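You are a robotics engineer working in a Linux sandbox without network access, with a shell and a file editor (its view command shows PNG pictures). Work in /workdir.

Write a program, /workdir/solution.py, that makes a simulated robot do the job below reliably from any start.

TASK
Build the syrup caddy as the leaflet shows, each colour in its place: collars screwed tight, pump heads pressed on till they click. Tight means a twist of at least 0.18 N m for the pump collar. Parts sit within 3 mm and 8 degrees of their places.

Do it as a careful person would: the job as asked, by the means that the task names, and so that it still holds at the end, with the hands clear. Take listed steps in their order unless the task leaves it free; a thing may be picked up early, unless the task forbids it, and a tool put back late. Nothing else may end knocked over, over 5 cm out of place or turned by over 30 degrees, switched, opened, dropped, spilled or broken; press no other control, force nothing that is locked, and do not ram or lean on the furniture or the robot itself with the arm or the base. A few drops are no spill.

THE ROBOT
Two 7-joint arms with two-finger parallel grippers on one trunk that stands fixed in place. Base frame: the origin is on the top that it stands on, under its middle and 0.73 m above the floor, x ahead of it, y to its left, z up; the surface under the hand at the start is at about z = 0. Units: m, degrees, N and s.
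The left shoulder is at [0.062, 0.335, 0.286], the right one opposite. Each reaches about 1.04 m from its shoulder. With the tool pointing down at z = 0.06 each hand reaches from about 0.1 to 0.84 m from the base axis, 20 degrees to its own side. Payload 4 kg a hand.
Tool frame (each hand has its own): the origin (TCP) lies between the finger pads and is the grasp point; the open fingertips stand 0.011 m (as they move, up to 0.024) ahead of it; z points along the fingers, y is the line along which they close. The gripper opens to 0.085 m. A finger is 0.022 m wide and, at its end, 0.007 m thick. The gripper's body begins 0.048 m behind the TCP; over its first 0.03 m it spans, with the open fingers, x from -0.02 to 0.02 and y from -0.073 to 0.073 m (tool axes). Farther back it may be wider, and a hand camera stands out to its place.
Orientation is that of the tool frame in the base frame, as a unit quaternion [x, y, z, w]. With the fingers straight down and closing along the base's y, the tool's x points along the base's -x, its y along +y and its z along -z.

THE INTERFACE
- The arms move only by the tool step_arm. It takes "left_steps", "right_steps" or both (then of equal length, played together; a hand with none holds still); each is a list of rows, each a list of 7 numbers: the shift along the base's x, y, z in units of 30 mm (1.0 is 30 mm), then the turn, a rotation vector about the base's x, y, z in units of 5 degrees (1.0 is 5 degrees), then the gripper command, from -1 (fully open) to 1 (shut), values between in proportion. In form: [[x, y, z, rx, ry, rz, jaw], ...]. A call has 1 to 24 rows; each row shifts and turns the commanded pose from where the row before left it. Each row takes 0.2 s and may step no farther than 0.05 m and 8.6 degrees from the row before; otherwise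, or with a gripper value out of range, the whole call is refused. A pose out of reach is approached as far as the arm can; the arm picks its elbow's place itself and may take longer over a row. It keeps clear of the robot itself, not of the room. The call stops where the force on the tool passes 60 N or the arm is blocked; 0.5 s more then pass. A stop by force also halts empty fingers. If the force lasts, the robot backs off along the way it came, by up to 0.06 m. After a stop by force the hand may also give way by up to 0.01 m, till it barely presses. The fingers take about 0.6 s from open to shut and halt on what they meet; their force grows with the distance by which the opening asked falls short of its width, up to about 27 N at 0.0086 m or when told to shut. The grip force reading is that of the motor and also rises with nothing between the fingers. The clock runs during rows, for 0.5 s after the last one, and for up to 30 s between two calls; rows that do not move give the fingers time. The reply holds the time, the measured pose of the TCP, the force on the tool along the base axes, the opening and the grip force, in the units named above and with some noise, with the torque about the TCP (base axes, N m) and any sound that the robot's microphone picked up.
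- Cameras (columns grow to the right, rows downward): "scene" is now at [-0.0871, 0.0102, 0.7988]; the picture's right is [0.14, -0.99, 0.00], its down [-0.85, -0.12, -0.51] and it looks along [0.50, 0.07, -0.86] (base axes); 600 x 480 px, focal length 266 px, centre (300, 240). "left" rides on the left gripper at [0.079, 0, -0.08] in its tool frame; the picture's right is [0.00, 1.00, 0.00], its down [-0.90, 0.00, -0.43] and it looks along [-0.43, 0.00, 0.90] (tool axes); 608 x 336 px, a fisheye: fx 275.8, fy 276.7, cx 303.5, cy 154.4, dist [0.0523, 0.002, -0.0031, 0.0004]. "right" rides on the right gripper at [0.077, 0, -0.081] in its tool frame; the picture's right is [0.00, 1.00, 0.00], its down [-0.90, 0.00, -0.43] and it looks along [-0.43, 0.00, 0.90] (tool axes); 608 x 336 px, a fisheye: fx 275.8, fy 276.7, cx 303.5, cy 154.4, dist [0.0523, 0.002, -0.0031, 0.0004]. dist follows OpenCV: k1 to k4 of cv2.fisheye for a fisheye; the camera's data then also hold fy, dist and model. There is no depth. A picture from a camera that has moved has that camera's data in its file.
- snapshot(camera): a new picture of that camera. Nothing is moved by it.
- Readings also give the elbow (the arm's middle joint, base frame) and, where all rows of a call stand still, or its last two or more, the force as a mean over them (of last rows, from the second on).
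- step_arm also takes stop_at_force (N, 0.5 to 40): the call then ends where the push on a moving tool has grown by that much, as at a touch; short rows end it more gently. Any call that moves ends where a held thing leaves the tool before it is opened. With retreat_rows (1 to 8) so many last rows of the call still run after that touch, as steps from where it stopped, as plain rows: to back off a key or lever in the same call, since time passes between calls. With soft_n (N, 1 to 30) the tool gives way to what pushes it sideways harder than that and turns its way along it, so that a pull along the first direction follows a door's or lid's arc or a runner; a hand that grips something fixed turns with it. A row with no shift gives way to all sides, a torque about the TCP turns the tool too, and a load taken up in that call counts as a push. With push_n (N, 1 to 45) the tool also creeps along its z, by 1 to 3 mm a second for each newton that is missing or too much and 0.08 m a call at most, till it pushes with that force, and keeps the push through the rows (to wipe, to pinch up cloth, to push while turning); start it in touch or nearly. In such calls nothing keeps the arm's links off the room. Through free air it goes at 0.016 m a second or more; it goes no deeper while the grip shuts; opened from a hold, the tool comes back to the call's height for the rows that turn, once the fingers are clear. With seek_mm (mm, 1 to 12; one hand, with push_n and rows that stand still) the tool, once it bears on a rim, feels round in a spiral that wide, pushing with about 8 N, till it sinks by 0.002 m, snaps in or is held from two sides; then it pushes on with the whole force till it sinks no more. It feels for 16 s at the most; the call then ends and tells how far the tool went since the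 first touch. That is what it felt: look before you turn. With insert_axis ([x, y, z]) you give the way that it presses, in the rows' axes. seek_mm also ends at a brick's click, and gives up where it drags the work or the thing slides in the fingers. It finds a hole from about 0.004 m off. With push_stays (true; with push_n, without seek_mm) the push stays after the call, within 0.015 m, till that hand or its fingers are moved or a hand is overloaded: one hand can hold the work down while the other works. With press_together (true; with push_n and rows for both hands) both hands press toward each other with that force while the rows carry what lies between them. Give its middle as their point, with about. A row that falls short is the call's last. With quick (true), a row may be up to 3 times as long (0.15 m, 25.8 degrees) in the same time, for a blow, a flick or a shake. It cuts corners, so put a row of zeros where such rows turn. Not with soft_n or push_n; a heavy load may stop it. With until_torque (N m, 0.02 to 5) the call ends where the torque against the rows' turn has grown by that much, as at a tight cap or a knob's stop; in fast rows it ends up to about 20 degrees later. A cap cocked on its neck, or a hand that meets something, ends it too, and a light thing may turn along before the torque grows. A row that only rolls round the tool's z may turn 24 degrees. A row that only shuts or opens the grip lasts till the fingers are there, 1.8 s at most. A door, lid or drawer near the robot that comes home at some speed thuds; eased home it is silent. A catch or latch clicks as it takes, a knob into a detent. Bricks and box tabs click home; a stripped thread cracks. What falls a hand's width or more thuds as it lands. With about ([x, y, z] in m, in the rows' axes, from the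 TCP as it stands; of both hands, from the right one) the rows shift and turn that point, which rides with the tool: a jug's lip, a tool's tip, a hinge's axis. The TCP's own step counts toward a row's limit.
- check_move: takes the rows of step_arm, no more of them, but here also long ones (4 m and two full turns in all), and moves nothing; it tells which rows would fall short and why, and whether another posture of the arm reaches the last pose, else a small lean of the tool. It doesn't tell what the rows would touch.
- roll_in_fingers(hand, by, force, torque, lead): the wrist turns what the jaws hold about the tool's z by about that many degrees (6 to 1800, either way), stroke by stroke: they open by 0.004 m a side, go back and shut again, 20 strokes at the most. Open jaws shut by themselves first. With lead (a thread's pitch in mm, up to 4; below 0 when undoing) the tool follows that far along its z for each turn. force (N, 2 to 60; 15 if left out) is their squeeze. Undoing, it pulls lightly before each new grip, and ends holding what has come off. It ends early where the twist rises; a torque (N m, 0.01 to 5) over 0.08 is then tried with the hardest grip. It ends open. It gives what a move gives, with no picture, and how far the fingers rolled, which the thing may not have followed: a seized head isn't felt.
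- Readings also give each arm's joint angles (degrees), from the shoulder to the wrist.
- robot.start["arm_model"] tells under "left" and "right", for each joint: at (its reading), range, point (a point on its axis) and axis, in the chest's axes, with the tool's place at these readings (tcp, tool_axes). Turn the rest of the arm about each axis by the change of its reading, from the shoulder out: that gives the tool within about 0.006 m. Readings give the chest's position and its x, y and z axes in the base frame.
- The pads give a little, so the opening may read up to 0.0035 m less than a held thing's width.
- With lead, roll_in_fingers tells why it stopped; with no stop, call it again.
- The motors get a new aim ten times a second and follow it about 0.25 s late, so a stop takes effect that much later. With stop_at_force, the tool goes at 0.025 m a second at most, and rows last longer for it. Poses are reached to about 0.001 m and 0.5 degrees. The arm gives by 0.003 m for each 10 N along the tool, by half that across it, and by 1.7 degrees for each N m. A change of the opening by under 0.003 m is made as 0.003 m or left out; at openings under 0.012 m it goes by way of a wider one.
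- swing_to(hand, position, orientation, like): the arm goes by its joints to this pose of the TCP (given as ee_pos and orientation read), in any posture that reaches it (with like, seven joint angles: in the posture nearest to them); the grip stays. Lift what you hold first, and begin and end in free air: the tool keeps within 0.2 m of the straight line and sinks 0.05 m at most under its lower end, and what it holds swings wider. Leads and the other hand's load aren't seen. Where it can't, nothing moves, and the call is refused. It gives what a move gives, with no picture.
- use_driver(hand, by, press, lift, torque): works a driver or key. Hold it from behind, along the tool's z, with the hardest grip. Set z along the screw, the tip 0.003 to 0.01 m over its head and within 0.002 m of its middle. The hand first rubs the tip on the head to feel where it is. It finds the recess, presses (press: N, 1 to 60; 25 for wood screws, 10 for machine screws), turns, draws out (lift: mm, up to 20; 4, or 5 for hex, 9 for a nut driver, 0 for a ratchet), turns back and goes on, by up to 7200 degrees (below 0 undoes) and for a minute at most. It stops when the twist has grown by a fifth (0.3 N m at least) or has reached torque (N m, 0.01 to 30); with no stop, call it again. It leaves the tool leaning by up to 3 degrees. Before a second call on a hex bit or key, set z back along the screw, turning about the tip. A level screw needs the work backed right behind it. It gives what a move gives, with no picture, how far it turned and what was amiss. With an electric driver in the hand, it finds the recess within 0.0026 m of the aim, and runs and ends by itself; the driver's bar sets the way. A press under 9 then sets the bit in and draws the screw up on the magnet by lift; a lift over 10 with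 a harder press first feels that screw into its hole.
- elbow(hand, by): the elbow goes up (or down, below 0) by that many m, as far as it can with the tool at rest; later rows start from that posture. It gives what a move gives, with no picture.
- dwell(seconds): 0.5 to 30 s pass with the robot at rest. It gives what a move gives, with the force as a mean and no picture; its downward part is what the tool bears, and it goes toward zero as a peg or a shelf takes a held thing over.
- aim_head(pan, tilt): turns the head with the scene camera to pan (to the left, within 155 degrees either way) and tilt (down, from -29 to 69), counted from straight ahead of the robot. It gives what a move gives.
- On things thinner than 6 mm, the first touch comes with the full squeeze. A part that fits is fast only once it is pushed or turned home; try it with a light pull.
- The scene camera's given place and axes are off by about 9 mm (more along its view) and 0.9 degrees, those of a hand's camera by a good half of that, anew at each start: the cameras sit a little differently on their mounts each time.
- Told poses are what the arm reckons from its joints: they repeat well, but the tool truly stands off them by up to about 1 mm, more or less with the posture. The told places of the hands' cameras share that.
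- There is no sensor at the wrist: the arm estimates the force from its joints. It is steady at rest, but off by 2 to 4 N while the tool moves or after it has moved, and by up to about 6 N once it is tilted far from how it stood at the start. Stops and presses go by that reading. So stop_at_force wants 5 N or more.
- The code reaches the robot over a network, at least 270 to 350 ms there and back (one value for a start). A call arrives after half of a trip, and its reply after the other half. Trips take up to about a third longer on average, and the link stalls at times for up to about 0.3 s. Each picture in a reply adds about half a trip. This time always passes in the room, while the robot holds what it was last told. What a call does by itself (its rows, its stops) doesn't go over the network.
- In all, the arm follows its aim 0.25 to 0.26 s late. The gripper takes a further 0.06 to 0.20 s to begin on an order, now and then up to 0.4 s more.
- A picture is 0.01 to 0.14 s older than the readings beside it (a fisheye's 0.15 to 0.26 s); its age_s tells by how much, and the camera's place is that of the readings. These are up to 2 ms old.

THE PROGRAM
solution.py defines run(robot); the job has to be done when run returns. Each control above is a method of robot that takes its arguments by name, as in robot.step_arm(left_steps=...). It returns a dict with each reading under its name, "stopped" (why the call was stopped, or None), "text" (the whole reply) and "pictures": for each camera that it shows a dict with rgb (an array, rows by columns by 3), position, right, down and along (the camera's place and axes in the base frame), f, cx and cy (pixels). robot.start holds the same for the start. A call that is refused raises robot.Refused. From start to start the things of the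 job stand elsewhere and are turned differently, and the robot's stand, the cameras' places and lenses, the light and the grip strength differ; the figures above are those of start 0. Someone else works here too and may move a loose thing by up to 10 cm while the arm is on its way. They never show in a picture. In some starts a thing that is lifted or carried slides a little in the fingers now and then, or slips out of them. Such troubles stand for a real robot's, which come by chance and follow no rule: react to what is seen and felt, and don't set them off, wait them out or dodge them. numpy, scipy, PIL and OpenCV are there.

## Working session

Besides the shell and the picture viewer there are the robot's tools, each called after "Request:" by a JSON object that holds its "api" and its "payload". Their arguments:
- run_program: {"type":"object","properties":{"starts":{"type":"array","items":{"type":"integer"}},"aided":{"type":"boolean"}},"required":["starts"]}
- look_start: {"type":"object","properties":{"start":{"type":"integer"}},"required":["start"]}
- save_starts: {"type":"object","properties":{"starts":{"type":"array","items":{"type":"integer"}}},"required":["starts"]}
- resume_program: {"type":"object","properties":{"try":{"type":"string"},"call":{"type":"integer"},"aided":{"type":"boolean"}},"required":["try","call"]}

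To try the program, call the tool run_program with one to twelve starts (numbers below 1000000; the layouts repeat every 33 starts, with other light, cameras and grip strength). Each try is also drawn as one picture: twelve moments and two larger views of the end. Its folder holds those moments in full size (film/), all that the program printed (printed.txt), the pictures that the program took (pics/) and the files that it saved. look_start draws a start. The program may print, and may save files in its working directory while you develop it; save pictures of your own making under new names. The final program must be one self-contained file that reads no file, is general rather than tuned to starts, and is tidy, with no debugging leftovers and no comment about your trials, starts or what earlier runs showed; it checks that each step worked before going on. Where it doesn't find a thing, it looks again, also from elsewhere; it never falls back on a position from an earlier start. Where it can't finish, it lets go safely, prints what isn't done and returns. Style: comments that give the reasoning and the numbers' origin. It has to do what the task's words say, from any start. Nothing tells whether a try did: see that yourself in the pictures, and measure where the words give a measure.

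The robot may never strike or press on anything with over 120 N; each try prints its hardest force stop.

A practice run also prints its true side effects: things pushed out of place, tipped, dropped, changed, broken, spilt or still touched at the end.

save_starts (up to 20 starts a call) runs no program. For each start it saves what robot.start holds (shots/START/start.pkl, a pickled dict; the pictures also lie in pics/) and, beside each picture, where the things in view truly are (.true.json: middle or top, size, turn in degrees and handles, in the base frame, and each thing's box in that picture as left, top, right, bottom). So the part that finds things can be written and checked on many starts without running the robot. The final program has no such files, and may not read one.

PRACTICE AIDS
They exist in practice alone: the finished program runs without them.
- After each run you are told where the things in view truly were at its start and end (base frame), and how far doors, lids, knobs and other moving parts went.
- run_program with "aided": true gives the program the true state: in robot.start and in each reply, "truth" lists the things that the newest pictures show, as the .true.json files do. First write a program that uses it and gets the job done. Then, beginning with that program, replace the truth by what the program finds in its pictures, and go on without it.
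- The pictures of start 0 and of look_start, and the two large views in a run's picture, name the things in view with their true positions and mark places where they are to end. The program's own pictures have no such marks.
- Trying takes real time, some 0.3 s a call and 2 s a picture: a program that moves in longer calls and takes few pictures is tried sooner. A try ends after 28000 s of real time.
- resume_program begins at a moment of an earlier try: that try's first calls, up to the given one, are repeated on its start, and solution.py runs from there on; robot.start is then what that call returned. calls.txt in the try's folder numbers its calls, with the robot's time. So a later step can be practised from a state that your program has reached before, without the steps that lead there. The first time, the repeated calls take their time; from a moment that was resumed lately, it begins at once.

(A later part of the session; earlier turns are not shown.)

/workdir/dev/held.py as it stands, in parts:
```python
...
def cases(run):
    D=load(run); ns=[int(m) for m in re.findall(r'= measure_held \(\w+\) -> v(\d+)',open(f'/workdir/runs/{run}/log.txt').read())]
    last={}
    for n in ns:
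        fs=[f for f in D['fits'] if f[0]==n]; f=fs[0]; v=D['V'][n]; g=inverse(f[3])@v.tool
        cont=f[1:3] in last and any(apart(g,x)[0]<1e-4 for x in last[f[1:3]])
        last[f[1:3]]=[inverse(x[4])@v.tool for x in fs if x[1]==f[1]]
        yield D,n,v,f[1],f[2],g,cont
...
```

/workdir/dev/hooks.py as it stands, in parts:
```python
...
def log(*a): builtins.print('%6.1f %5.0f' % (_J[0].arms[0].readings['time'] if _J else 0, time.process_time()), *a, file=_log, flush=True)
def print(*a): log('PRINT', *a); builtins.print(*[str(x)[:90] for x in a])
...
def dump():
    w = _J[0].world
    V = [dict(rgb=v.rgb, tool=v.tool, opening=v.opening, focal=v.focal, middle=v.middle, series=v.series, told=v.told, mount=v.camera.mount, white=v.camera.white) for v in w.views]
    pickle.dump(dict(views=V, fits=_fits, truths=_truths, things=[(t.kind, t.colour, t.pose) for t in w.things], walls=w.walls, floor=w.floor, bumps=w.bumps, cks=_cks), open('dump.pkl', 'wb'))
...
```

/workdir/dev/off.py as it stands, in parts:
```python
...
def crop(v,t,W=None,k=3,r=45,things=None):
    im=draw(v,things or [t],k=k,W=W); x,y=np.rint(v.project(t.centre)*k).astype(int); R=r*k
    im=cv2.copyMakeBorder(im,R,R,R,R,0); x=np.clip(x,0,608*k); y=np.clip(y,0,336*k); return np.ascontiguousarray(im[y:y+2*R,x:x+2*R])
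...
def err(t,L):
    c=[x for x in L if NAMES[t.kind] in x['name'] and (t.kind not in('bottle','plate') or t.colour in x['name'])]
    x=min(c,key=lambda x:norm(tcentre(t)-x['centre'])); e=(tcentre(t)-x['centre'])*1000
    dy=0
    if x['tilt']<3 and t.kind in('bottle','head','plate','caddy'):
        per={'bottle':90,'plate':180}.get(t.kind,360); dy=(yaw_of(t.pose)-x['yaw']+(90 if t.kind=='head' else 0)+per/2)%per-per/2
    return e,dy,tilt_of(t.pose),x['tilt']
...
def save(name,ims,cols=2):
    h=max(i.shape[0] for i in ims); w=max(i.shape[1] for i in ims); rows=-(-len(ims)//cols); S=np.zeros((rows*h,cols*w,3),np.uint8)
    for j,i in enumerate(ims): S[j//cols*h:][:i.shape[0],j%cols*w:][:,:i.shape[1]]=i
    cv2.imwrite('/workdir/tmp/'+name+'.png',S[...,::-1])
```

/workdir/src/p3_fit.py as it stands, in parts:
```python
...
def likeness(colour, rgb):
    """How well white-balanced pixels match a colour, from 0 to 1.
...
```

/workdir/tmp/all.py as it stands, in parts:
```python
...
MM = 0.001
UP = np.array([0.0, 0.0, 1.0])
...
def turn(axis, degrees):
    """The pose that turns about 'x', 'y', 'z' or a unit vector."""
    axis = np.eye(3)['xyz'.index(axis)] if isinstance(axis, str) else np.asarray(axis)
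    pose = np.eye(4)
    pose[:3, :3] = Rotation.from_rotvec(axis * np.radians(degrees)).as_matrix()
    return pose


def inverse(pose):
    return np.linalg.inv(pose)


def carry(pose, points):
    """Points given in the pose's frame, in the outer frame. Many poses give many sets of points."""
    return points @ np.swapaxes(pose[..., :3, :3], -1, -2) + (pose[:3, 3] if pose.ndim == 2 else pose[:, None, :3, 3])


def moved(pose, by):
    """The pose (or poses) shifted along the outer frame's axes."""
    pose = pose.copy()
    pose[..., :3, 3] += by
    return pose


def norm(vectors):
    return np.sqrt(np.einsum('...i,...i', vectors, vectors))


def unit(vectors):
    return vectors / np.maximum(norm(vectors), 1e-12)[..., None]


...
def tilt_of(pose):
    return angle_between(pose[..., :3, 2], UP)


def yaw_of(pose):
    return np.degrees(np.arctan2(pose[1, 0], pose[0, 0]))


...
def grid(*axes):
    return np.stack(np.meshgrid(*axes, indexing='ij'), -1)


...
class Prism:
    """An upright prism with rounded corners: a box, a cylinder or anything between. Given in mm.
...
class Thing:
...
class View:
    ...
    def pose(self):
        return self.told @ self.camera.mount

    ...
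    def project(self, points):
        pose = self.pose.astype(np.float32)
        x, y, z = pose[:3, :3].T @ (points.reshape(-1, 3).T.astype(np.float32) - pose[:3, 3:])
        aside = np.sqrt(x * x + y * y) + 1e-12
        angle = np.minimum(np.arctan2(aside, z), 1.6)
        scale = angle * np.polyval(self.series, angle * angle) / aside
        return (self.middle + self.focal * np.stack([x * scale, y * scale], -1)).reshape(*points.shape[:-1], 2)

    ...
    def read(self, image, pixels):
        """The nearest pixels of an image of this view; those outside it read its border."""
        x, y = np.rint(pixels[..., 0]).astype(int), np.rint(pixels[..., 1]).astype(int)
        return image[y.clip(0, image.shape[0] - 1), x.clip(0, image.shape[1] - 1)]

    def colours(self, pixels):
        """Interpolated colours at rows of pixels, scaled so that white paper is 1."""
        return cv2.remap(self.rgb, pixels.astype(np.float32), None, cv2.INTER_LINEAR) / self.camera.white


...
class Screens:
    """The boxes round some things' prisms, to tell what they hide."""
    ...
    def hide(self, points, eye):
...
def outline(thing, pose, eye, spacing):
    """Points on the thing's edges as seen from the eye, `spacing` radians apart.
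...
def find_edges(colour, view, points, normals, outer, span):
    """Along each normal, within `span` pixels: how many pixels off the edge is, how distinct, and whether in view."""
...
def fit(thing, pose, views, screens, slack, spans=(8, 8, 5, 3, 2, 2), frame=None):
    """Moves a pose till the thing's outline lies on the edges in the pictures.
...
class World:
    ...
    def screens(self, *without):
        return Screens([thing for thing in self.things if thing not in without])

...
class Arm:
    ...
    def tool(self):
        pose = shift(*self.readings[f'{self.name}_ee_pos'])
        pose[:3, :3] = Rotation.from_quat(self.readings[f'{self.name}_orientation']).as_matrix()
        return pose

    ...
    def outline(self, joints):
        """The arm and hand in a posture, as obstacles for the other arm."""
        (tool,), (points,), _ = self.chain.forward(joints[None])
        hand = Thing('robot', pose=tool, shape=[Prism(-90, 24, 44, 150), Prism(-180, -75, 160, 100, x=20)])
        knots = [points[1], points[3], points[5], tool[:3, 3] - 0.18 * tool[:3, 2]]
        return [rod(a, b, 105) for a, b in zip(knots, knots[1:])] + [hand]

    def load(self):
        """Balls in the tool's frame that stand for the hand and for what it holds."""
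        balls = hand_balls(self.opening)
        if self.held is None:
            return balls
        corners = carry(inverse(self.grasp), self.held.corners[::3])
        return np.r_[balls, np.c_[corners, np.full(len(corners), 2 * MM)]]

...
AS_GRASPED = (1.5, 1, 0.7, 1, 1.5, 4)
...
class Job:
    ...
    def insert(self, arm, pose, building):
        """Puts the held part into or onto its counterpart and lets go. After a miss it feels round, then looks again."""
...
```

```bash
cd /workdir; cat dev/held.py; cat > dev/slides.py <<'EOF'
"""true centre of the held part in the tool frame, over successive in-hand pictures, vs. as-grasped"""
from held import *
for run in sys.argv[1:]:
    first=None
    for D,n,v,kind,col,g,cont in cases(run):
        if not cont: g0=g; e0=None
        t=Thing(kind,col,v.tool@inverse(g0))
        try: e,dy,ti,tt=err(t,D['truths'][n])
        except Exception: continue
        if norm(e)>4 or abs(ti-tt)>4: print(run,'v%d%s'%(n,'+'*cont),kind,'toolTilt %.0f'%tilt_of(v.tool),'true-minus-grasped base',(-e).round(1),'tool',(-e@v.tool[:3,:3]).round(1),'tilt %.0f true %d'%(ti,tt),'w %.1f'%(v.opening*1000))
EOF
cd dev; OMP_NUM_THREADS=1 python3 slides.py $(cd ../runs; ls -d 015* 016*) | cut -c1-170
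```

```text
"""re-run measure_held on logged pictures: held.py kind run..."""
from off import *
import re
class A:
    def look(s): return s.v
def cases(run):
    D=load(run); ns=[int(m) for m in re.findall(r'= measure_held \(\w+\) -> v(\d+)',open(f'/workdir/runs/{run}/log.txt').read())]
    last={}
    for n in ns:
        fs=[f for f in D['fits'] if f[0]==n]; f=fs[0]; v=D['V'][n]; g=inverse(f[3])@v.tool
        cont=f[1:3] in last and any(apart(g,x)[0]<1e-4 for x in last[f[1:3]])
        last[f[1:3]]=[inverse(x[4])@v.tool for x in fs if x[1]==f[1]]
        yield D,n,v,f[1],f[2],g,cont
if __name__=='__main__':
    E=[]
    for run in sys.argv[2:]:
        prev=None; out=[]
        for D,n,v,kind,col,g,cont in cases(run):
            if kind!=sys.argv[1]: continue
            a=A(); a.v=v; a.tool=v.tool; a.grasp=prev if cont and prev is not None else g; a.held=Thing(kind,col,a.tool@inverse(a.grasp))
            Job.measure_held(None,a); prev=a.grasp
            try: e,dy,t,tt=err(a.held,D['truths'][n])
            except Exception: continue
            E.append((norm(e),abs(t-tt)))
            if norm(e)>3.5 or abs(t-tt)>3: out.append('v%d%s %s %s t%.0f/%d'%(n,'+'*cont,col[0],e.round(1),t,tt))
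        if out: print(run,'; '.join(out))
    E=np.array(E); print(len(E),'mean',E.mean(0).round(2),'p90',np.percentile(E,90,0).round(2))
015_start0 v89 head toolTilt 165 true-minus-grasped base [ 4.3  1.8 -1.9] tool [-1.3 -4.3  2.3] tilt 2 true 3 w 27.3
015_start0 v90 head toolTilt 165 true-minus-grasped base [ 7.   3.3 -2.6] tool [-2.5 -7.   3.4] tilt 3 true 3 w 27.3
015_start0 v91 head toolTilt 165 true-minus-grasped base [ 7.7  5.  -2.4] tool [-4.2 -7.7  3.6] tilt 3 true 3 w 27.3
015_start0 v92 head toolTilt 165 true-minus-grasped base [ 8.6  5.  -2.2] tool [-4.3 -8.6  3.4] tilt 3 true 3 w 27.3
015_start0 v93 head toolTilt 165 true-minus-grasped base [ 7.8  4.8 -2.3] tool [-4.1 -7.7  3.5] tilt 2 true 3 w 27.3
015_start0 v94 head toolTilt 165 true-minus-grasped base [ 4.9  9.8 -2. ] tool [-5.3 -9.1  3.4] tilt 3 true 3 w 27.3
015_start0 v95 head toolTilt 165 true-minus-grasped base [ 4.5  7.9 -1.4] tool [-4.  -7.8  2.6] tilt 3 true 3 w 27.3
015_start30 v75 collar toolTilt 180 true-minus-grasped base [ 0.  -0.7  4.8] tool [-0.   0.7 -4.8] tilt 0 true 0 w 34.8
015_start30 v76+ collar toolTilt 180 true-minus-grasped base [0.2 0.2 8.4] tool [ 0.2 -0.1 -8.4] tilt 0 true 1 w 34.8
015_start36 v26 bottle toolTilt 150 true-minus-grasped base [ 2.9 -0.8 -3. ] tool [4.  0.  1.1] tilt 1 true 1 w 53.0
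015_start42 v76 head toolTilt 165 true-minus-grasped base [-2.   1.5 -3.3] tool [-1.4 -0.9  3.8] tilt 0 true 0 w 27.5
015_start42 v88 head toolTilt 167 true-minus-grasped base [1.4 0.5 0.4] tool [-1.3 -0.6 -0.5] tilt 77 true 82 w 7.2
015_start42 v89+ head toolTilt 136 true-minus-grasped base [-0.4 -0.1 -0.1] tool [-0.3 -0.1  0. ] tilt 47 true 51 w 7.2
015_start43 v97 head toolTilt 180 true-minus-grasped base [ 0.9  3.3 -2.1] tool [ 1.4 -3.1  2.1] tilt 0 true 3 w 27.2
015_start46 v118 plate toolTilt 154 true-minus-grasped base [-4.5 -0.1  1.5] tool [ 3.4  0.  -3.3] tilt 0 true 1 w 45.9
015_start47 v72 collar toolTilt 178 true-minus-grasped base [0.7 1.4 1.1] tool [ 1.4  0.7 -1.1] tilt 15 true 19 w 36.0
015_start48 v99 plate toolTilt 155 true-minus-grasped base [-4.8  0.4 -0.7] tool [ 4.7  0.6 -1.4] tilt 0 true 0 w 46.0
016_start20 v84 head toolTilt 180 true-minus-grasped base [ 3.9  0.5 -1.1] tool [ 3.9 -0.4  1.1] tilt 0 true 0 w 27.6
016_start22 v70 collar toolTilt 145 true-minus-grasped base [-3.7 -0.4  2.1] tool [ 1.9 -0.4 -3.8] tilt 0 true 3 w 34.7
016_start22 v71 collar toolTilt 147 true-minus-grasped base [-4.4 -0.5  0.9] tool [ 3.2 -0.5 -3.2] tilt 0 true 1 w 34.7
016_start22 v98 head toolTilt 78 true-minus-grasped base [ 0.  -1.5  4.1] tool [2.3 2.9 2.3] tilt 78 true 76 w 21.5
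016_start22 v99 head toolTilt 103 true-minus-grasped base [-1.7  0.2  7.5] tool [-0.7 -7.5 -1.5] tilt 77 true 76 w 27.7
016_start22 v100+ head toolTilt 179 true-minus-grasped base [0.4 7.5 2. ] tool [-0.3 -7.5 -1.9] tilt 1 true 1 w 27.7
016_start22 v101 head toolTilt 179 true-minus-grasped base [ 3.7 12.5 -0.8] tool [ -1.  -13.    0.9] tilt 0 true 1 w 27.7
016_start22 v102 head toolTilt 179 true-minus-grasped base [ 5.9 14.9 -0.4] tool [ -4.1 -15.5   0.6] tilt 0 true 1 w 27.7
016_start22 v108 plate toolTilt 155 true-minus-grasped base [-0.4 -0.8 -5.7] tool [ 3.  -0.6  4.9] tilt 0 true 1 w 46.0
016_start22 v109 plate toolTilt 155 true-minus-grasped base [ 1.4  0.8 -4.4] tool [0.4 0.5 4.7] tilt 1 true 1 w 46.0
016_start22 v110 plate toolTilt 154 true-minus-grasped base [ 2.4  1.2 -4. ] tool [-0.6  0.5  4.7] tilt 0 true 1 w 46.0
016_start22 v111 plate toolTilt 154 true-minus-grasped base [ 1.8  0.4 -4.2] tool [ 0.1 -0.1  4.6] tilt 1 true 1 w 46.0
016_start22 v112 plate toolTilt 154 true-minus-grasped base [ 1.9  1.  -4.6] tool [0.2 0.5 5. ] tilt 0 true 1 w 46.0
016_start26 v36 bottle toolTilt 127 true-minus-grasped base [ 2.2  1.7 -3.1] tool [-3.8 -1.4  0.7] tilt 39 true 40 w 50.2
016_start27 v30 bottle toolTilt 180 true-minus-grasped base [ 0.6 -0.9 -6. ] tool [0.7 0.8 6. ] tilt 0 true 0 w 53.7
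016_start27 v31 bottle toolTilt 179 true-minus-grasped base [ 0.8  0.9 -6.9] tool [ 0.2 -1.1  6.9] tilt 0 true 1 w 53.7
016_start27 v45 pump toolTilt 180 true-minus-grasped base [ -1.8   0.8 -20. ] tool [ 0.4 -1.9 20. ] tilt 0 true 2 w 11.7
016_start27 v46+ pump toolTilt 169 true-minus-grasped base [  0.7   3.9 -18.9] tool [ 0.5 -1.3 19.2] tilt 11 true 11 w 11.7
016_start27 v47 pump toolTilt 170 true-minus-grasped base [ -0.9   3.9 -14.1] tool [ 1.1 -2.6 14.4] tilt 0 true 11 w 11.7
016_start27 v74 pump toolTilt 120 true-minus-grasped base [ 0.5 -5.4 -0.1] tool [ 2.5 -1.4  4.6] tilt 0 true 4 w 11.7
016_start27 v75 pump toolTilt 120 true-minus-grasped base [-0.2 -5.3 -0.5] tool [ 2.2 -0.7  4.8] tilt 1 true 4 w 11.7
016_start27 v76 pump toolTilt 121 true-minus-grasped base [ 2.4  2.1 14.7] tool [ 11.1  -0.5 -10.1] tilt 0 true 4 w 11.7
016_start29 v32 bottle toolTilt 179 true-minus-grasped base [-1.6 -2.3 -0.4] tool [2.8 0.2 0.4] tilt 0 true 6 w 27.9
016_start29 v33+ bottle toolTilt 174 true-minus-grasped base [-2.7 -3.6 -1.2] tool [4.6 0.5 0.7] tilt 7 true 1 w 27.9
016_start32 v30 bottle toolTilt 180 true-minus-grasped base [-0.1 -1.5 -5.2] tool [-1.4 -0.   5.2] tilt 0 true 0 w 53.6
016_start32 v31 bottle toolTilt 180 true-minus-grasped base [-1.1 -0.4 -3.9] tool [-0.4 -1.2  3.8] tilt 1 true 1 w 53.6
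016_start32 v45 pump toolTilt 180 true-minus-grasped base [ 0.8  0.9 -5.4] tool [ 1.2 -0.4  5.4] tilt 0 true 1 w 12.0
016_start32 v46 pump toolTilt 179 true-minus-grasped base [-0.7  0.5 -4.4] tool [ 0.3 -0.8  4.4] tilt 0 true 1 w 12.0
016_start42 v106 plate toolTilt 154 true-minus-grasped base [ 0.4  0.3 -4.8] tool [1.7 0.3 4.5] tilt 0 true 2 w 46.1
016_start42 v107 plate toolTilt 155 true-minus-grasped base [ 1.8  0.6 -3.9] tool [0.  0.6 4.3] tilt 0 true 1 w 46.1
016_start42 v109 plate toolTilt 155 true-minus-grasped base [ 2.2  0.1 -4. ] tool [-0.2  0.1  4.5] tilt 1 true 0 w 46.1
016_start42 v110 plate toolTilt 155 true-minus-grasped base [ 2.   0.  -3.5] tool [-0.3  0.1  4.1] tilt 0 true 1 w 46.1
```

```bash
cd /workdir/dev; cat > slid2.py <<'EOF'
"""tight fits from several slide depths"""
from held import *
rows=[]
for run in sys.argv[2:]:
    for D,n,v,kind,col,g,cont in cases(run):
        t=Thing(kind,col,v.tool@inverse(g))
        try: e0=err(t,D['truths'][n])
        except Exception: continue
        y=v.tool[:3,1]; down=unit(-UP+y*y[2]); R=[]
        for s in (-4,0,4,8,12,16,20):
            p,sh=fit(t,moved(t.pose,s*MM*down),[v],Screens([]),AS_GRASPED,(8,5,3,2,2),v.tool); e=err(Thing(kind,col,p),D['truths'][n])
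            R.append((sh,e[0],abs(e[2]-e[3])))
        rows.append((run[:3]+':'+run[9:],n,kind,e0[0]@-down*-1,R,tilt_of(v.tool)))
pickle.dump(rows,open(sys.argv[1],'wb'))
EOF
export OMP_NUM_THREADS=1; python3 slid2.py ../tmp/s1.pkl $(cd ../runs; ls -d 015*) & python3 slid2.py ../tmp/s2.pkl $(cd ../runs; ls -d 016*); wait
cat > ../tmp/s3.py <<'EOF'
import pickle,numpy as np
R=pickle.load(open('../tmp/s1.pkl','rb'))+pickle.load(open('../tmp/s2.pkl','rb'))
for k in ('bottle','pump','collar','head','plate'):
    r=[x for x in R if x[2]==k and abs(x[3])<2.5]
    g=np.array([[y[0]-x[4][1][0] for y in x[4]] for x in r])
    print(k,len(r),'share0 %.2f'%np.median([x[4][1][0] for x in r]),'gain p50',np.median(g,0).round(2),'p97',np.percentile(g,97,0).round(2),'max',g.max(0).round(2))
for x in R:
    if abs(x[3])>=3.2: print(x[0],x[1],x[2],'slid %.1f'%-x[3],' '.join('%.2f/%.1f'%(y[0],np.linalg.norm(y[1])) for y in x[4]))
EOF
python3 ../tmp/s3.py
```

```text
bottle 146 share0 0.65 gain p50 [-0.13  0.   -0.2  -0.33 -0.36 -0.39 -0.41] p97 [ 0.02  0.    0.04 -0.09 -0.17 -0.19 -0.2 ] max [ 0.08  0.    0.09  0.12 -0.09 -0.1  -0.14]
pump 143 share0 0.59 gain p50 [-0.07  0.   -0.06 -0.26 -0.34 -0.35 -0.35] p97 [ 0.02  0.    0.05 -0.06 -0.1  -0.14 -0.08] max [0.37 0.   0.09 0.23 0.22 0.34 0.  ]
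collar 143 share0 0.64 gain p50 [-0.23  0.   -0.2  -0.44 -0.46 -0.43 -0.37] p97 [-0.07  0.    0.22 -0.18 -0.22 -0.2  -0.22] max [ 0.03  0.    0.27 -0.03 -0.11 -0.12 -0.18]
head 163 share0 0.64 gain p50 [-0.37  0.   -0.37 -0.52 -0.53 -0.55 -0.5 ] p97 [ 0.    0.    0.1  -0.08 -0.13 -0.1  -0.11] max [0.33 0.   0.21 0.02 0.05 0.07 0.06]
plate 136 share0 0.76 gain p50 [-0.28  0.   -0.46 -0.63 -0.63 -0.43 -0.46] p97 [ 0.03  0.   -0.02 -0.13 -0.21 -0.09 -0.13] max [ 0.17  0.    0.12 -0.06 -0.04  0.07  0.06]
015:30 75 collar slid -4.8 0.60/2.0 0.25/4.7 0.29/8.9 0.26/12.8 0.37/16.9 0.33/20.7 0.12/24.8
015:30 76 collar slid -6.5 0.75/3.7 0.52/8.1 0.26/11.0 0.26/15.0 0.22/18.8 0.31/22.7 0.35/26.7
015:42 25 bottle slid 3.5 0.35/7.8 0.66/3.1 0.53/1.4 0.38/4.7 0.27/8.6 0.25/12.6 0.20/16.7
015:42 76 head slid 3.3 0.18/7.7 0.58/3.8 0.18/2.0 0.04/5.3 0.06/9.0 0.03/13.1 0.12/17.1
016:20 99 plate slid 3.6 0.14/8.3 0.67/3.2 0.38/1.4 0.47/4.4 0.17/8.8 0.37/12.4 0.46/15.9
016:22 108 plate slid 5.7 0.08/10.2 0.51/4.5 0.49/2.5 0.26/3.0 0.31/6.6 0.34/10.2 0.24/14.9
016:22 109 plate slid 4.4 0.13/8.9 0.50/4.9 0.66/1.9 0.29/3.7 0.39/8.5 0.37/11.8 0.32/15.0
016:22 110 plate slid 4.0 0.39/8.2 0.55/4.8 0.31/4.0 0.17/4.8 0.18/7.7 0.26/13.2 0.26/16.1
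016:22 111 plate slid 4.2 0.15/8.6 0.64/4.7 0.68/1.5 0.28/4.6 0.35/9.2 0.33/11.4 0.53/15.0
016:22 112 plate slid 4.6 0.13/8.8 0.52/5.0 0.62/2.1 0.39/3.2 0.37/7.8 0.35/11.4 0.27/16.1
016:26 36 bottle slid 3.4 0.29/6.5 0.52/3.3 0.52/1.8 0.32/4.5 0.17/8.3 0.04/12.8 0.03/16.6
016:26 38 bottle slid 3.4 0.32/7.0 0.51/3.5 0.61/2.0 0.27/4.6 0.25/8.7 0.24/12.3 0.23/16.7
016:27 30 bottle slid 6.0 0.39/9.7 0.59/6.1 0.58/3.6 0.29/2.3 0.28/6.0 0.24/10.1 0.22/13.9
016:27 31 bottle slid 6.9 0.36/10.6 0.62/6.8 0.66/3.9 0.34/1.4 0.35/4.9 0.27/9.0 0.26/13.0
016:27 45 pump slid 20.1 0.21/24.0 0.26/20.1 0.29/16.1 0.29/12.1 0.38/8.2 0.52/4.4 0.58/1.7
016:27 46 pump slid 14.2 0.39/18.4 0.44/14.4 0.37/10.6 0.36/6.7 0.38/3.2 0.40/2.7 0.50/6.1
016:27 47 pump slid 14.0 0.40/18.4 0.44/14.6 0.35/10.8 0.40/7.4 0.39/4.6 0.35/4.6 0.37/6.9
016:27 76 pump slid -14.7 0.00/11.1 0.35/14.9 0.39/18.7 0.00/22.9 0.00/26.9 0.00/30.9 0.00/34.9
016:27 100 collar slid 3.6 0.29/7.7 0.52/3.7 0.32/1.4 0.30/4.7 0.21/8.5 0.14/12.4 0.18/16.4
016:32 30 bottle slid 5.2 0.42/9.4 0.51/5.3 0.67/2.2 0.27/3.0 0.24/7.0 0.20/11.0 0.21/14.9
016:32 31 bottle slid 3.8 0.43/7.7 0.59/3.7 0.55/2.3 0.27/4.6 0.29/8.4 0.29/12.3 0.27/16.1
016:32 45 pump slid 5.4 0.32/9.5 0.43/5.3 0.56/2.0 0.51/3.5 0.25/6.8 0.19/10.7 0.16/14.7
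016:32 46 pump slid 4.4 0.56/8.4 0.66/4.4 0.64/1.3 0.48/3.8 0.39/7.6 0.34/11.6 0.36/15.6
016:42 106 plate slid 4.8 0.09/9.2 0.48/4.2 0.72/1.1 0.23/3.7 0.13/7.0 0.34/11.0 0.25/15.5
016:42 107 plate slid 3.9 0.12/8.3 0.55/4.2 0.66/1.4 0.35/3.4 0.18/7.9 0.35/13.1 0.46/15.4
016:42 109 plate slid 4.0 0.17/8.7 0.47/4.6 0.69/1.5 0.50/3.1 0.20/7.7 0.33/12.3 0.34/15.8
016:42 110 plate slid 3.5 0.12/7.7 0.53/4.0 0.33/2.5 0.14/5.1 0.29/10.0 0.33/13.2 0.44/15.6
016:42 133 plate slid -3.7 0.53/3.9 0.62/5.4 0.62/8.9 0.58/12.5 0.53/16.1 0.54/20.2 0.50/24.1
```

```bash
cd /workdir/dev; cat > spout.py <<'EOF'
from off import *
import re
def ev(head,view,screens,turns):
    spout=Thing('spout',head.colour,shape=[Prism(14.5,20,26,7,x=27)]); out=[]
    body=Screens([Thing('cap',pose=head.pose,shape=head.shape[:2])],-2*MM)
    for a in turns:
        p,n,o=outline(spout,head.pose@turn('z',a),view.eye,0.008)
        off,d,seen=find_edges(head.colour,view,p,n,o,3)
        out.append(np.mean(d/(1+off**2/2)*(seen&~screens.hide(p,view.eye)&~body.hide(p,view.eye))))
    return np.array(out)
T=np.arange(-180,180,3)
for run in sys.argv[1:]:
    D=load(run); L=open(f'/workdir/runs/{run}/log.txt').read(); o=[]
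    for col,n in re.findall(r'= check \((\w+) head v(\d+)',L):
        n=int(n); f=[f for f in D['fits'] if f[0]==n and f[1]=='head'][-1]; h=Thing('head',col,f[4])
        e=ev(h,D['V'][n],Screens([]),T); k=e.argmax(); far=np.abs((T-T[k]+180)%360-180)>20
        h.pose=h.pose@turn('z',T[k]); er=err(h,D['truths'][n])
        o.append('%d: %.2f(%.2f) d%d e%.0f'%(n,e[k],e[far].max(),T[k],er[1]))
    print(run,' | '.join(o))
EOF
OMP_NUM_THREADS=1 python3 spout.py $(cd ../runs; ls -d 015* 016*)
```

```text
015_start0 73: 0.80(0.35) d0 e-1 | 74: 0.56(0.38) d0 e-1 | 79: 0.63(0.30) d0 e0 | 80: 0.23(0.21) d105 e105
015_start30 84: 0.58(0.24) d0 e-0 | 85: 0.27(0.25) d162 e163 | 92: 0.69(0.27) d0 e0 | 93: 0.54(0.37) d0 e1 | 98: 0.43(0.19) d0 e2 | 99: 0.28(0.24) d111 e111
015_start36 78: 0.51(0.28) d0 e-3 | 79: 0.62(0.30) d0 e-1 | 84: 0.30(0.26) d0 e-3 | 85: 0.28(0.26) d3 e1 | 90: 0.66(0.23) d0 e1 | 91: 0.30(0.25) d-99 e-99
015_start40 
015_start42 
015_start43 92: 0.68(0.31) d0 e-1 | 93: 0.60(0.20) d0 e-1 | 99: 0.66(0.30) d0 e0 | 100: 0.40(0.30) d0 e-0 | 105: 0.62(0.26) d0 e-0 | 106: 0.39(0.26) d0 e-0
015_start46 89: 0.41(0.23) d0 e-2 | 90: 0.30(0.24) d165 e165 | 102: 0.49(0.23) d0 e0 | 103: 0.24(0.23) d-162 e-161 | 108: 0.71(0.32) d0 e-1 | 109: 0.58(0.45) d0 e-1
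015_start47 81: 0.43(0.23) d0 e-1 | 82: 0.26(0.18) d162 e162 | 95: 0.65(0.29) d0 e0 | 96: 0.20(0.18) d-138 e-138 | 101: 0.68(0.19) d0 e0 | 102: 0.24(0.21) d99 e99
015_start48 77: 0.50(0.28) d0 e-1 | 78: 0.24(0.24) d-99 e-99 | 83: 0.69(0.31) d0 e-1 | 84: 0.31(0.26) d-165 e-165 | 90: 0.72(0.28) d0 e-0 | 91: 0.26(0.24) d-99 e-100
015_start50 76: 0.49(0.21) d0 e-0 | 77: 0.28(0.23) d174 e174 | 82: 0.62(0.24) d0 e0 | 83: 0.28(0.17) d96 e96 | 88: 0.63(0.26) d0 e-0 | 89: 0.33(0.29) d96 e96
015_start51 73: 0.66(0.37) d0 e-1 | 74: 0.70(0.45) d0 e-1 | 79: 0.62(0.24) d0 e0 | 80: 0.23(0.19) d99 e100 | 85: 0.75(0.38) d0 e-1 | 86: 0.58(0.42) d0 e-1
015_start52 73: 0.62(0.22) d0 e-1 | 74: 0.35(0.27) d-93 e-94 | 79: 0.56(0.24) d0 e0 | 80: 0.27(0.16) d99 e100 | 85: 0.75(0.27) d0 e-0 | 86: 0.43(0.28) d93 e93
016_start20 73: 0.62(0.25) d0 e-0 | 74: 0.57(0.30) d0 e-1 | 79: 0.45(0.27) d0 e-1 | 80: 0.49(0.15) d0 e-2 | 85: 0.47(0.27) d0 e-0 | 86: 0.30(0.29) d99 e99
016_start21 81: 0.40(0.19) d0 e-1 | 82: 0.27(0.26) d-168 e-168 | 87: 0.56(0.25) d0 e-0 | 88: 0.22(0.19) d114 e114 | 93: 0.63(0.20) d0 e0 | 94: 0.22(0.19) d96 e96
016_start22 79: 0.41(0.22) d0 e-2 | 80: 0.62(0.35) d0 e-1 | 85: 0.62(0.17) d0 e0 | 86: 0.59(0.35) d0 e1 | 103: 0.47(0.31) d-84 e2 | 104: 0.36(0.32) d-87 e-1
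016_start23 84: 0.65(0.24) d0 e-0 | 85: 0.33(0.29) d0 e-1 | 90: 0.40(0.19) d0 e3 | 91: 0.34(0.25) d102 e102 | 96: 0.65(0.27) d0 e-0 | 97: 0.26(0.24) d96 e96
016_start25 83: 0.41(0.27) d0 e-2 | 84: 0.29(0.24) d-102 e-103 | 89: 0.65(0.28) d0 e0 | 90: 0.23(0.19) d102 e102 | 95: 0.66(0.27) d0 e-0 | 96: 0.29(0.24) d-99 e-99
016_start26 80: 0.62(0.16) d0 e0 | 81: 0.55(0.25) d0 e-1 | 86: 0.75(0.26) d0 e0 | 87: 0.24(0.23) d0 e-0 | 92: 0.74(0.25) d0 e-1 | 93: 0.26(0.22) d-90 e-92
016_start27 116: 0.44(0.30) d3 e-2 | 117: 0.54(0.23) d0 e-1 | 118: 0.27(0.20) d0 e1 | 123: 0.77(0.30) d0 e-0 | 124: 0.29(0.28) d0 e-0 | 129: 0.41(0.23) d0 e0 | 130: 0.55(0.23) d0 e-0
016_start28 73: 0.52(0.23) d0 e-3 | 74: 0.75(0.28) d0 e-1 | 79: 0.30(0.20) d-3 e-2 | 80: 0.32(0.16) d-3 e-1 | 85: 0.71(0.26) d0 e0 | 86: 0.27(0.19) d99 e99
016_start29 118: 0.66(0.20) d0 e-0 | 119: 0.56(0.26) d0 e-1 | 124: 0.69(0.25) d0 e-0 | 125: 0.56(0.25) d0 e1 | 131: 0.75(0.23) d0 e-0 | 132: 0.27(0.26) d0 e-1
016_start31 73: 0.60(0.21) d0 e-1 | 74: 0.56(0.19) d0 e-1 | 79: 0.57(0.26) d0 e-0 | 80: 0.23(0.20) d102 e101 | 85: 0.48(0.16) d0 e4 | 86: 0.35(0.24) d96 e98
016_start32 73: 0.43(0.21) d0 e-1 | 74: 0.29(0.27) d165 e165 | 79: 0.25(0.22) d0 e1 | 80: 0.27(0.15) d-3 e-2 | 97: 0.76(0.21) d0 e0 | 98: 0.54(0.41) d0 e-0
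016_start42 78: 0.43(0.22) d0 e-3 | 79: 0.27(0.25) d162 e162 | 84: 0.62(0.26) d0 e-0 | 85: 0.24(0.18) d99 e99 | 90: 0.74(0.26) d0 e-1
```

```bash
cd /workdir/dev; cat > ../tmp/v2.py <<'EOF'
import sys; sys.path.insert(0,'/workdir/dev')
from off import *
ims=[]
for run,ns in (('016_start32',(73,74,79,80)),('016_start22',(103,104)),('015_start51',(74,80))):
    D=load(run)
    for n in ns:
        f=[f for f in D['fits'] if f[0]==n and f[1]=='head'][-1]; ims.append(crop(D['V'][n],Thing('head',f[2],f[4]),k=2,r=90))
save('a',ims,4)
EOF
OMP_NUM_THREADS=1 python3 ../tmp/v2.py
```

```text
(no output)
```

View /workdir/tmp/a.png

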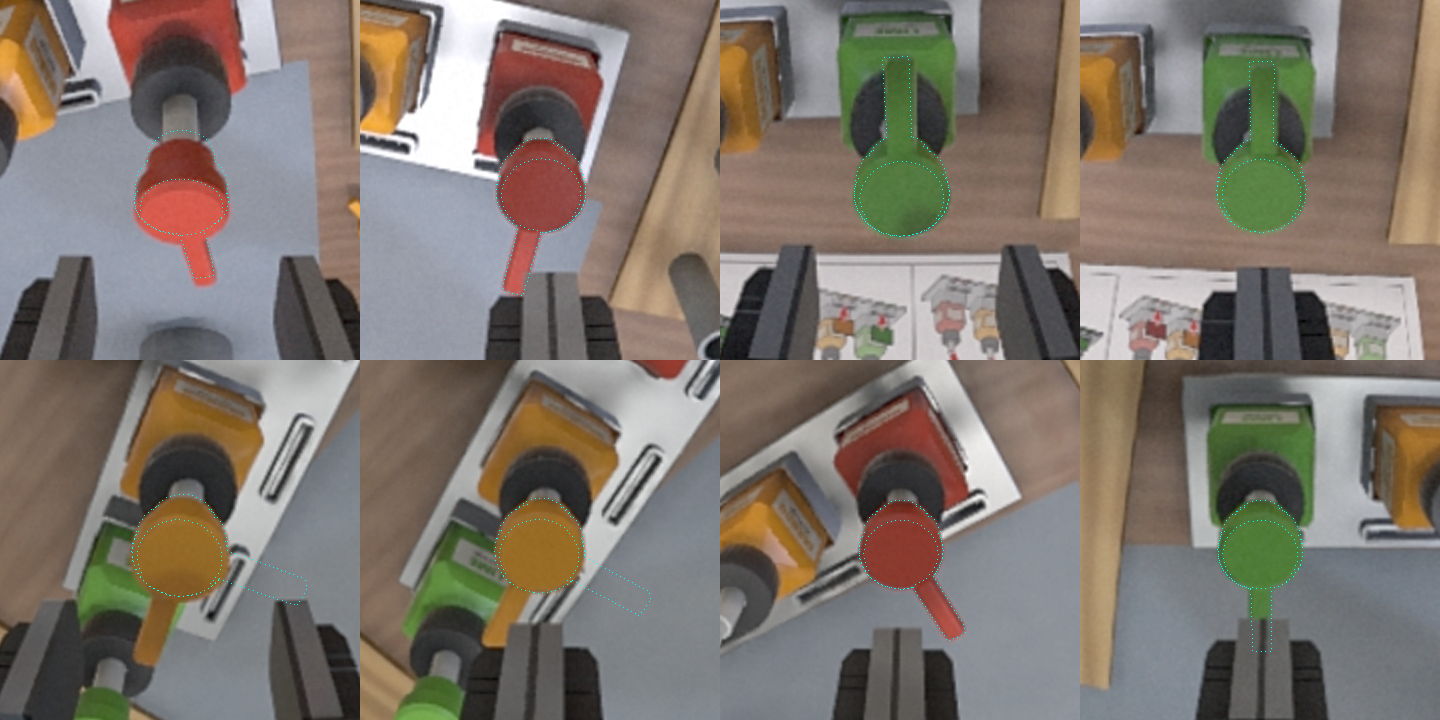

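```bash
cd /workdir; cat >> src/p3_fit.py <<'EOF'


def turned_to_spout(head, pose, view):
    """Turns a head's pose to where the picture shows the spout, which is too small a part of the outline for a fit to tell."""
    turns = np.arange(-180, 180, 4)
    poses = np.array([pose @ turn('z', by) for by in turns])
    # Five points along the spout have to show the colour, and those beside it should not; a hidden one tells nothing.
    pixels = view.project(carry(poses, grid(np.linspace(19, 36, 5), [-9, 0, 9], [18]).reshape(-1, 3) * MM))
    match = np.where(view.read(view.clear, pixels), likeness(head.colour, view.colours(pixels)), 0.5).reshape(-1, 5, 3)
    scores = np.sort(match[..., 1])[:, :2].mean(1) - 0.4 * match[..., ::2].mean((1, 2)) - np.abs(turns) / 2000
    return poses[scores.argmax()] if scores.max() > scores[turns == 0] + 0.4 else pose
EOF
cd dev; cat > spout.py <<'EOF'
from off import *
import re
rng=np.random.default_rng(0); E={'check':[],'held':[]}
for run in sys.argv[1:]:
    D=load(run); L=open(f'/workdir/runs/{run}/log.txt').read(); o=[]
    C=[('check',int(n)) for n in re.findall(r'= check \(\w+ head v(\d+)',L)]+[('held',int(m)) for m in re.findall(r'= measure_held \(\w+\) -> v(\d+)',L)]
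    for w,n in C:
        f=[f for f in D['fits'] if f[0]==n and f[1]=='head']
        if not f: continue
        f=f[0]; h=Thing('head',f[2],f[3])
        if tilt_of(h.pose)>5: continue
        def dy(p):
            c=[x for x in D['truths'][n] if 'pump head' in x['name']]; x=min(c,key=lambda x:norm(carry(p,h.middle)-x['centre'])); return (yaw_of(p)-x['yaw']+90+180)%360-180
        for by in (0,rng.uniform(12,30)*rng.choice([-1,1]),rng.uniform(30,330)):
            p=h.pose@turn('z',by); q=turned_to_spout(h,p,D['V'][n]); E[w].append((by==0,abs(dy(p)),abs(dy(q))))
            if by==0 and (abs(dy(q))>6 or q is not p): o.append('%s%d %.0f->%.0f'%(w,n,dy(p),dy(q)))
    if o: print(run,' | '.join(o))
for w,e in E.items():
    e=np.array(e); b=e[e[:,0]==0]; print(w,len(b),'wrong starts: fixed',np.mean(b[:,2]<8).round(2),'kept',np.mean(b[:,2]==b[:,1]).round(2))
EOF
OMP_NUM_THREADS=1 python3 spout.py $(cd ../runs; ls -d 015* 016*)
```

```text
015_start0 held89 9->-3 | held90 25->-3 | held91 33->1 | held92 41->-3 | held93 33->-3 | held94 41->41 | held95 33->33
015_start30 check93 0->4
015_start36 held76 1->5
015_start42 held91 -2->6 | held92 -18->6
015_start43 held91 -0->8 | held97 12->0
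015_start46 check109 -1->3 | held106 -1->3
015_start48 held88 -9->3
016_start22 check103 85->5 | check104 86->86 | held84 1->5 | held100 36->4 | held101 52->4 | held102 68->4
016_start23 held88 0->4
016_start26 held79 -1->7
016_start27 check116 -8->-8 | held115 -8->-8
016_start28 held71 1->5
016_start29 held117 -0->4 | held122 -0->-4 | held123 -2->-6 | held129 -10->-2
016_start32 check98 -0->4
016_start42 held88 1->69
check 260 wrong starts: fixed 0.75 kept 0.17
held 322 wrong starts: fixed 0.89 kept 0.05
```

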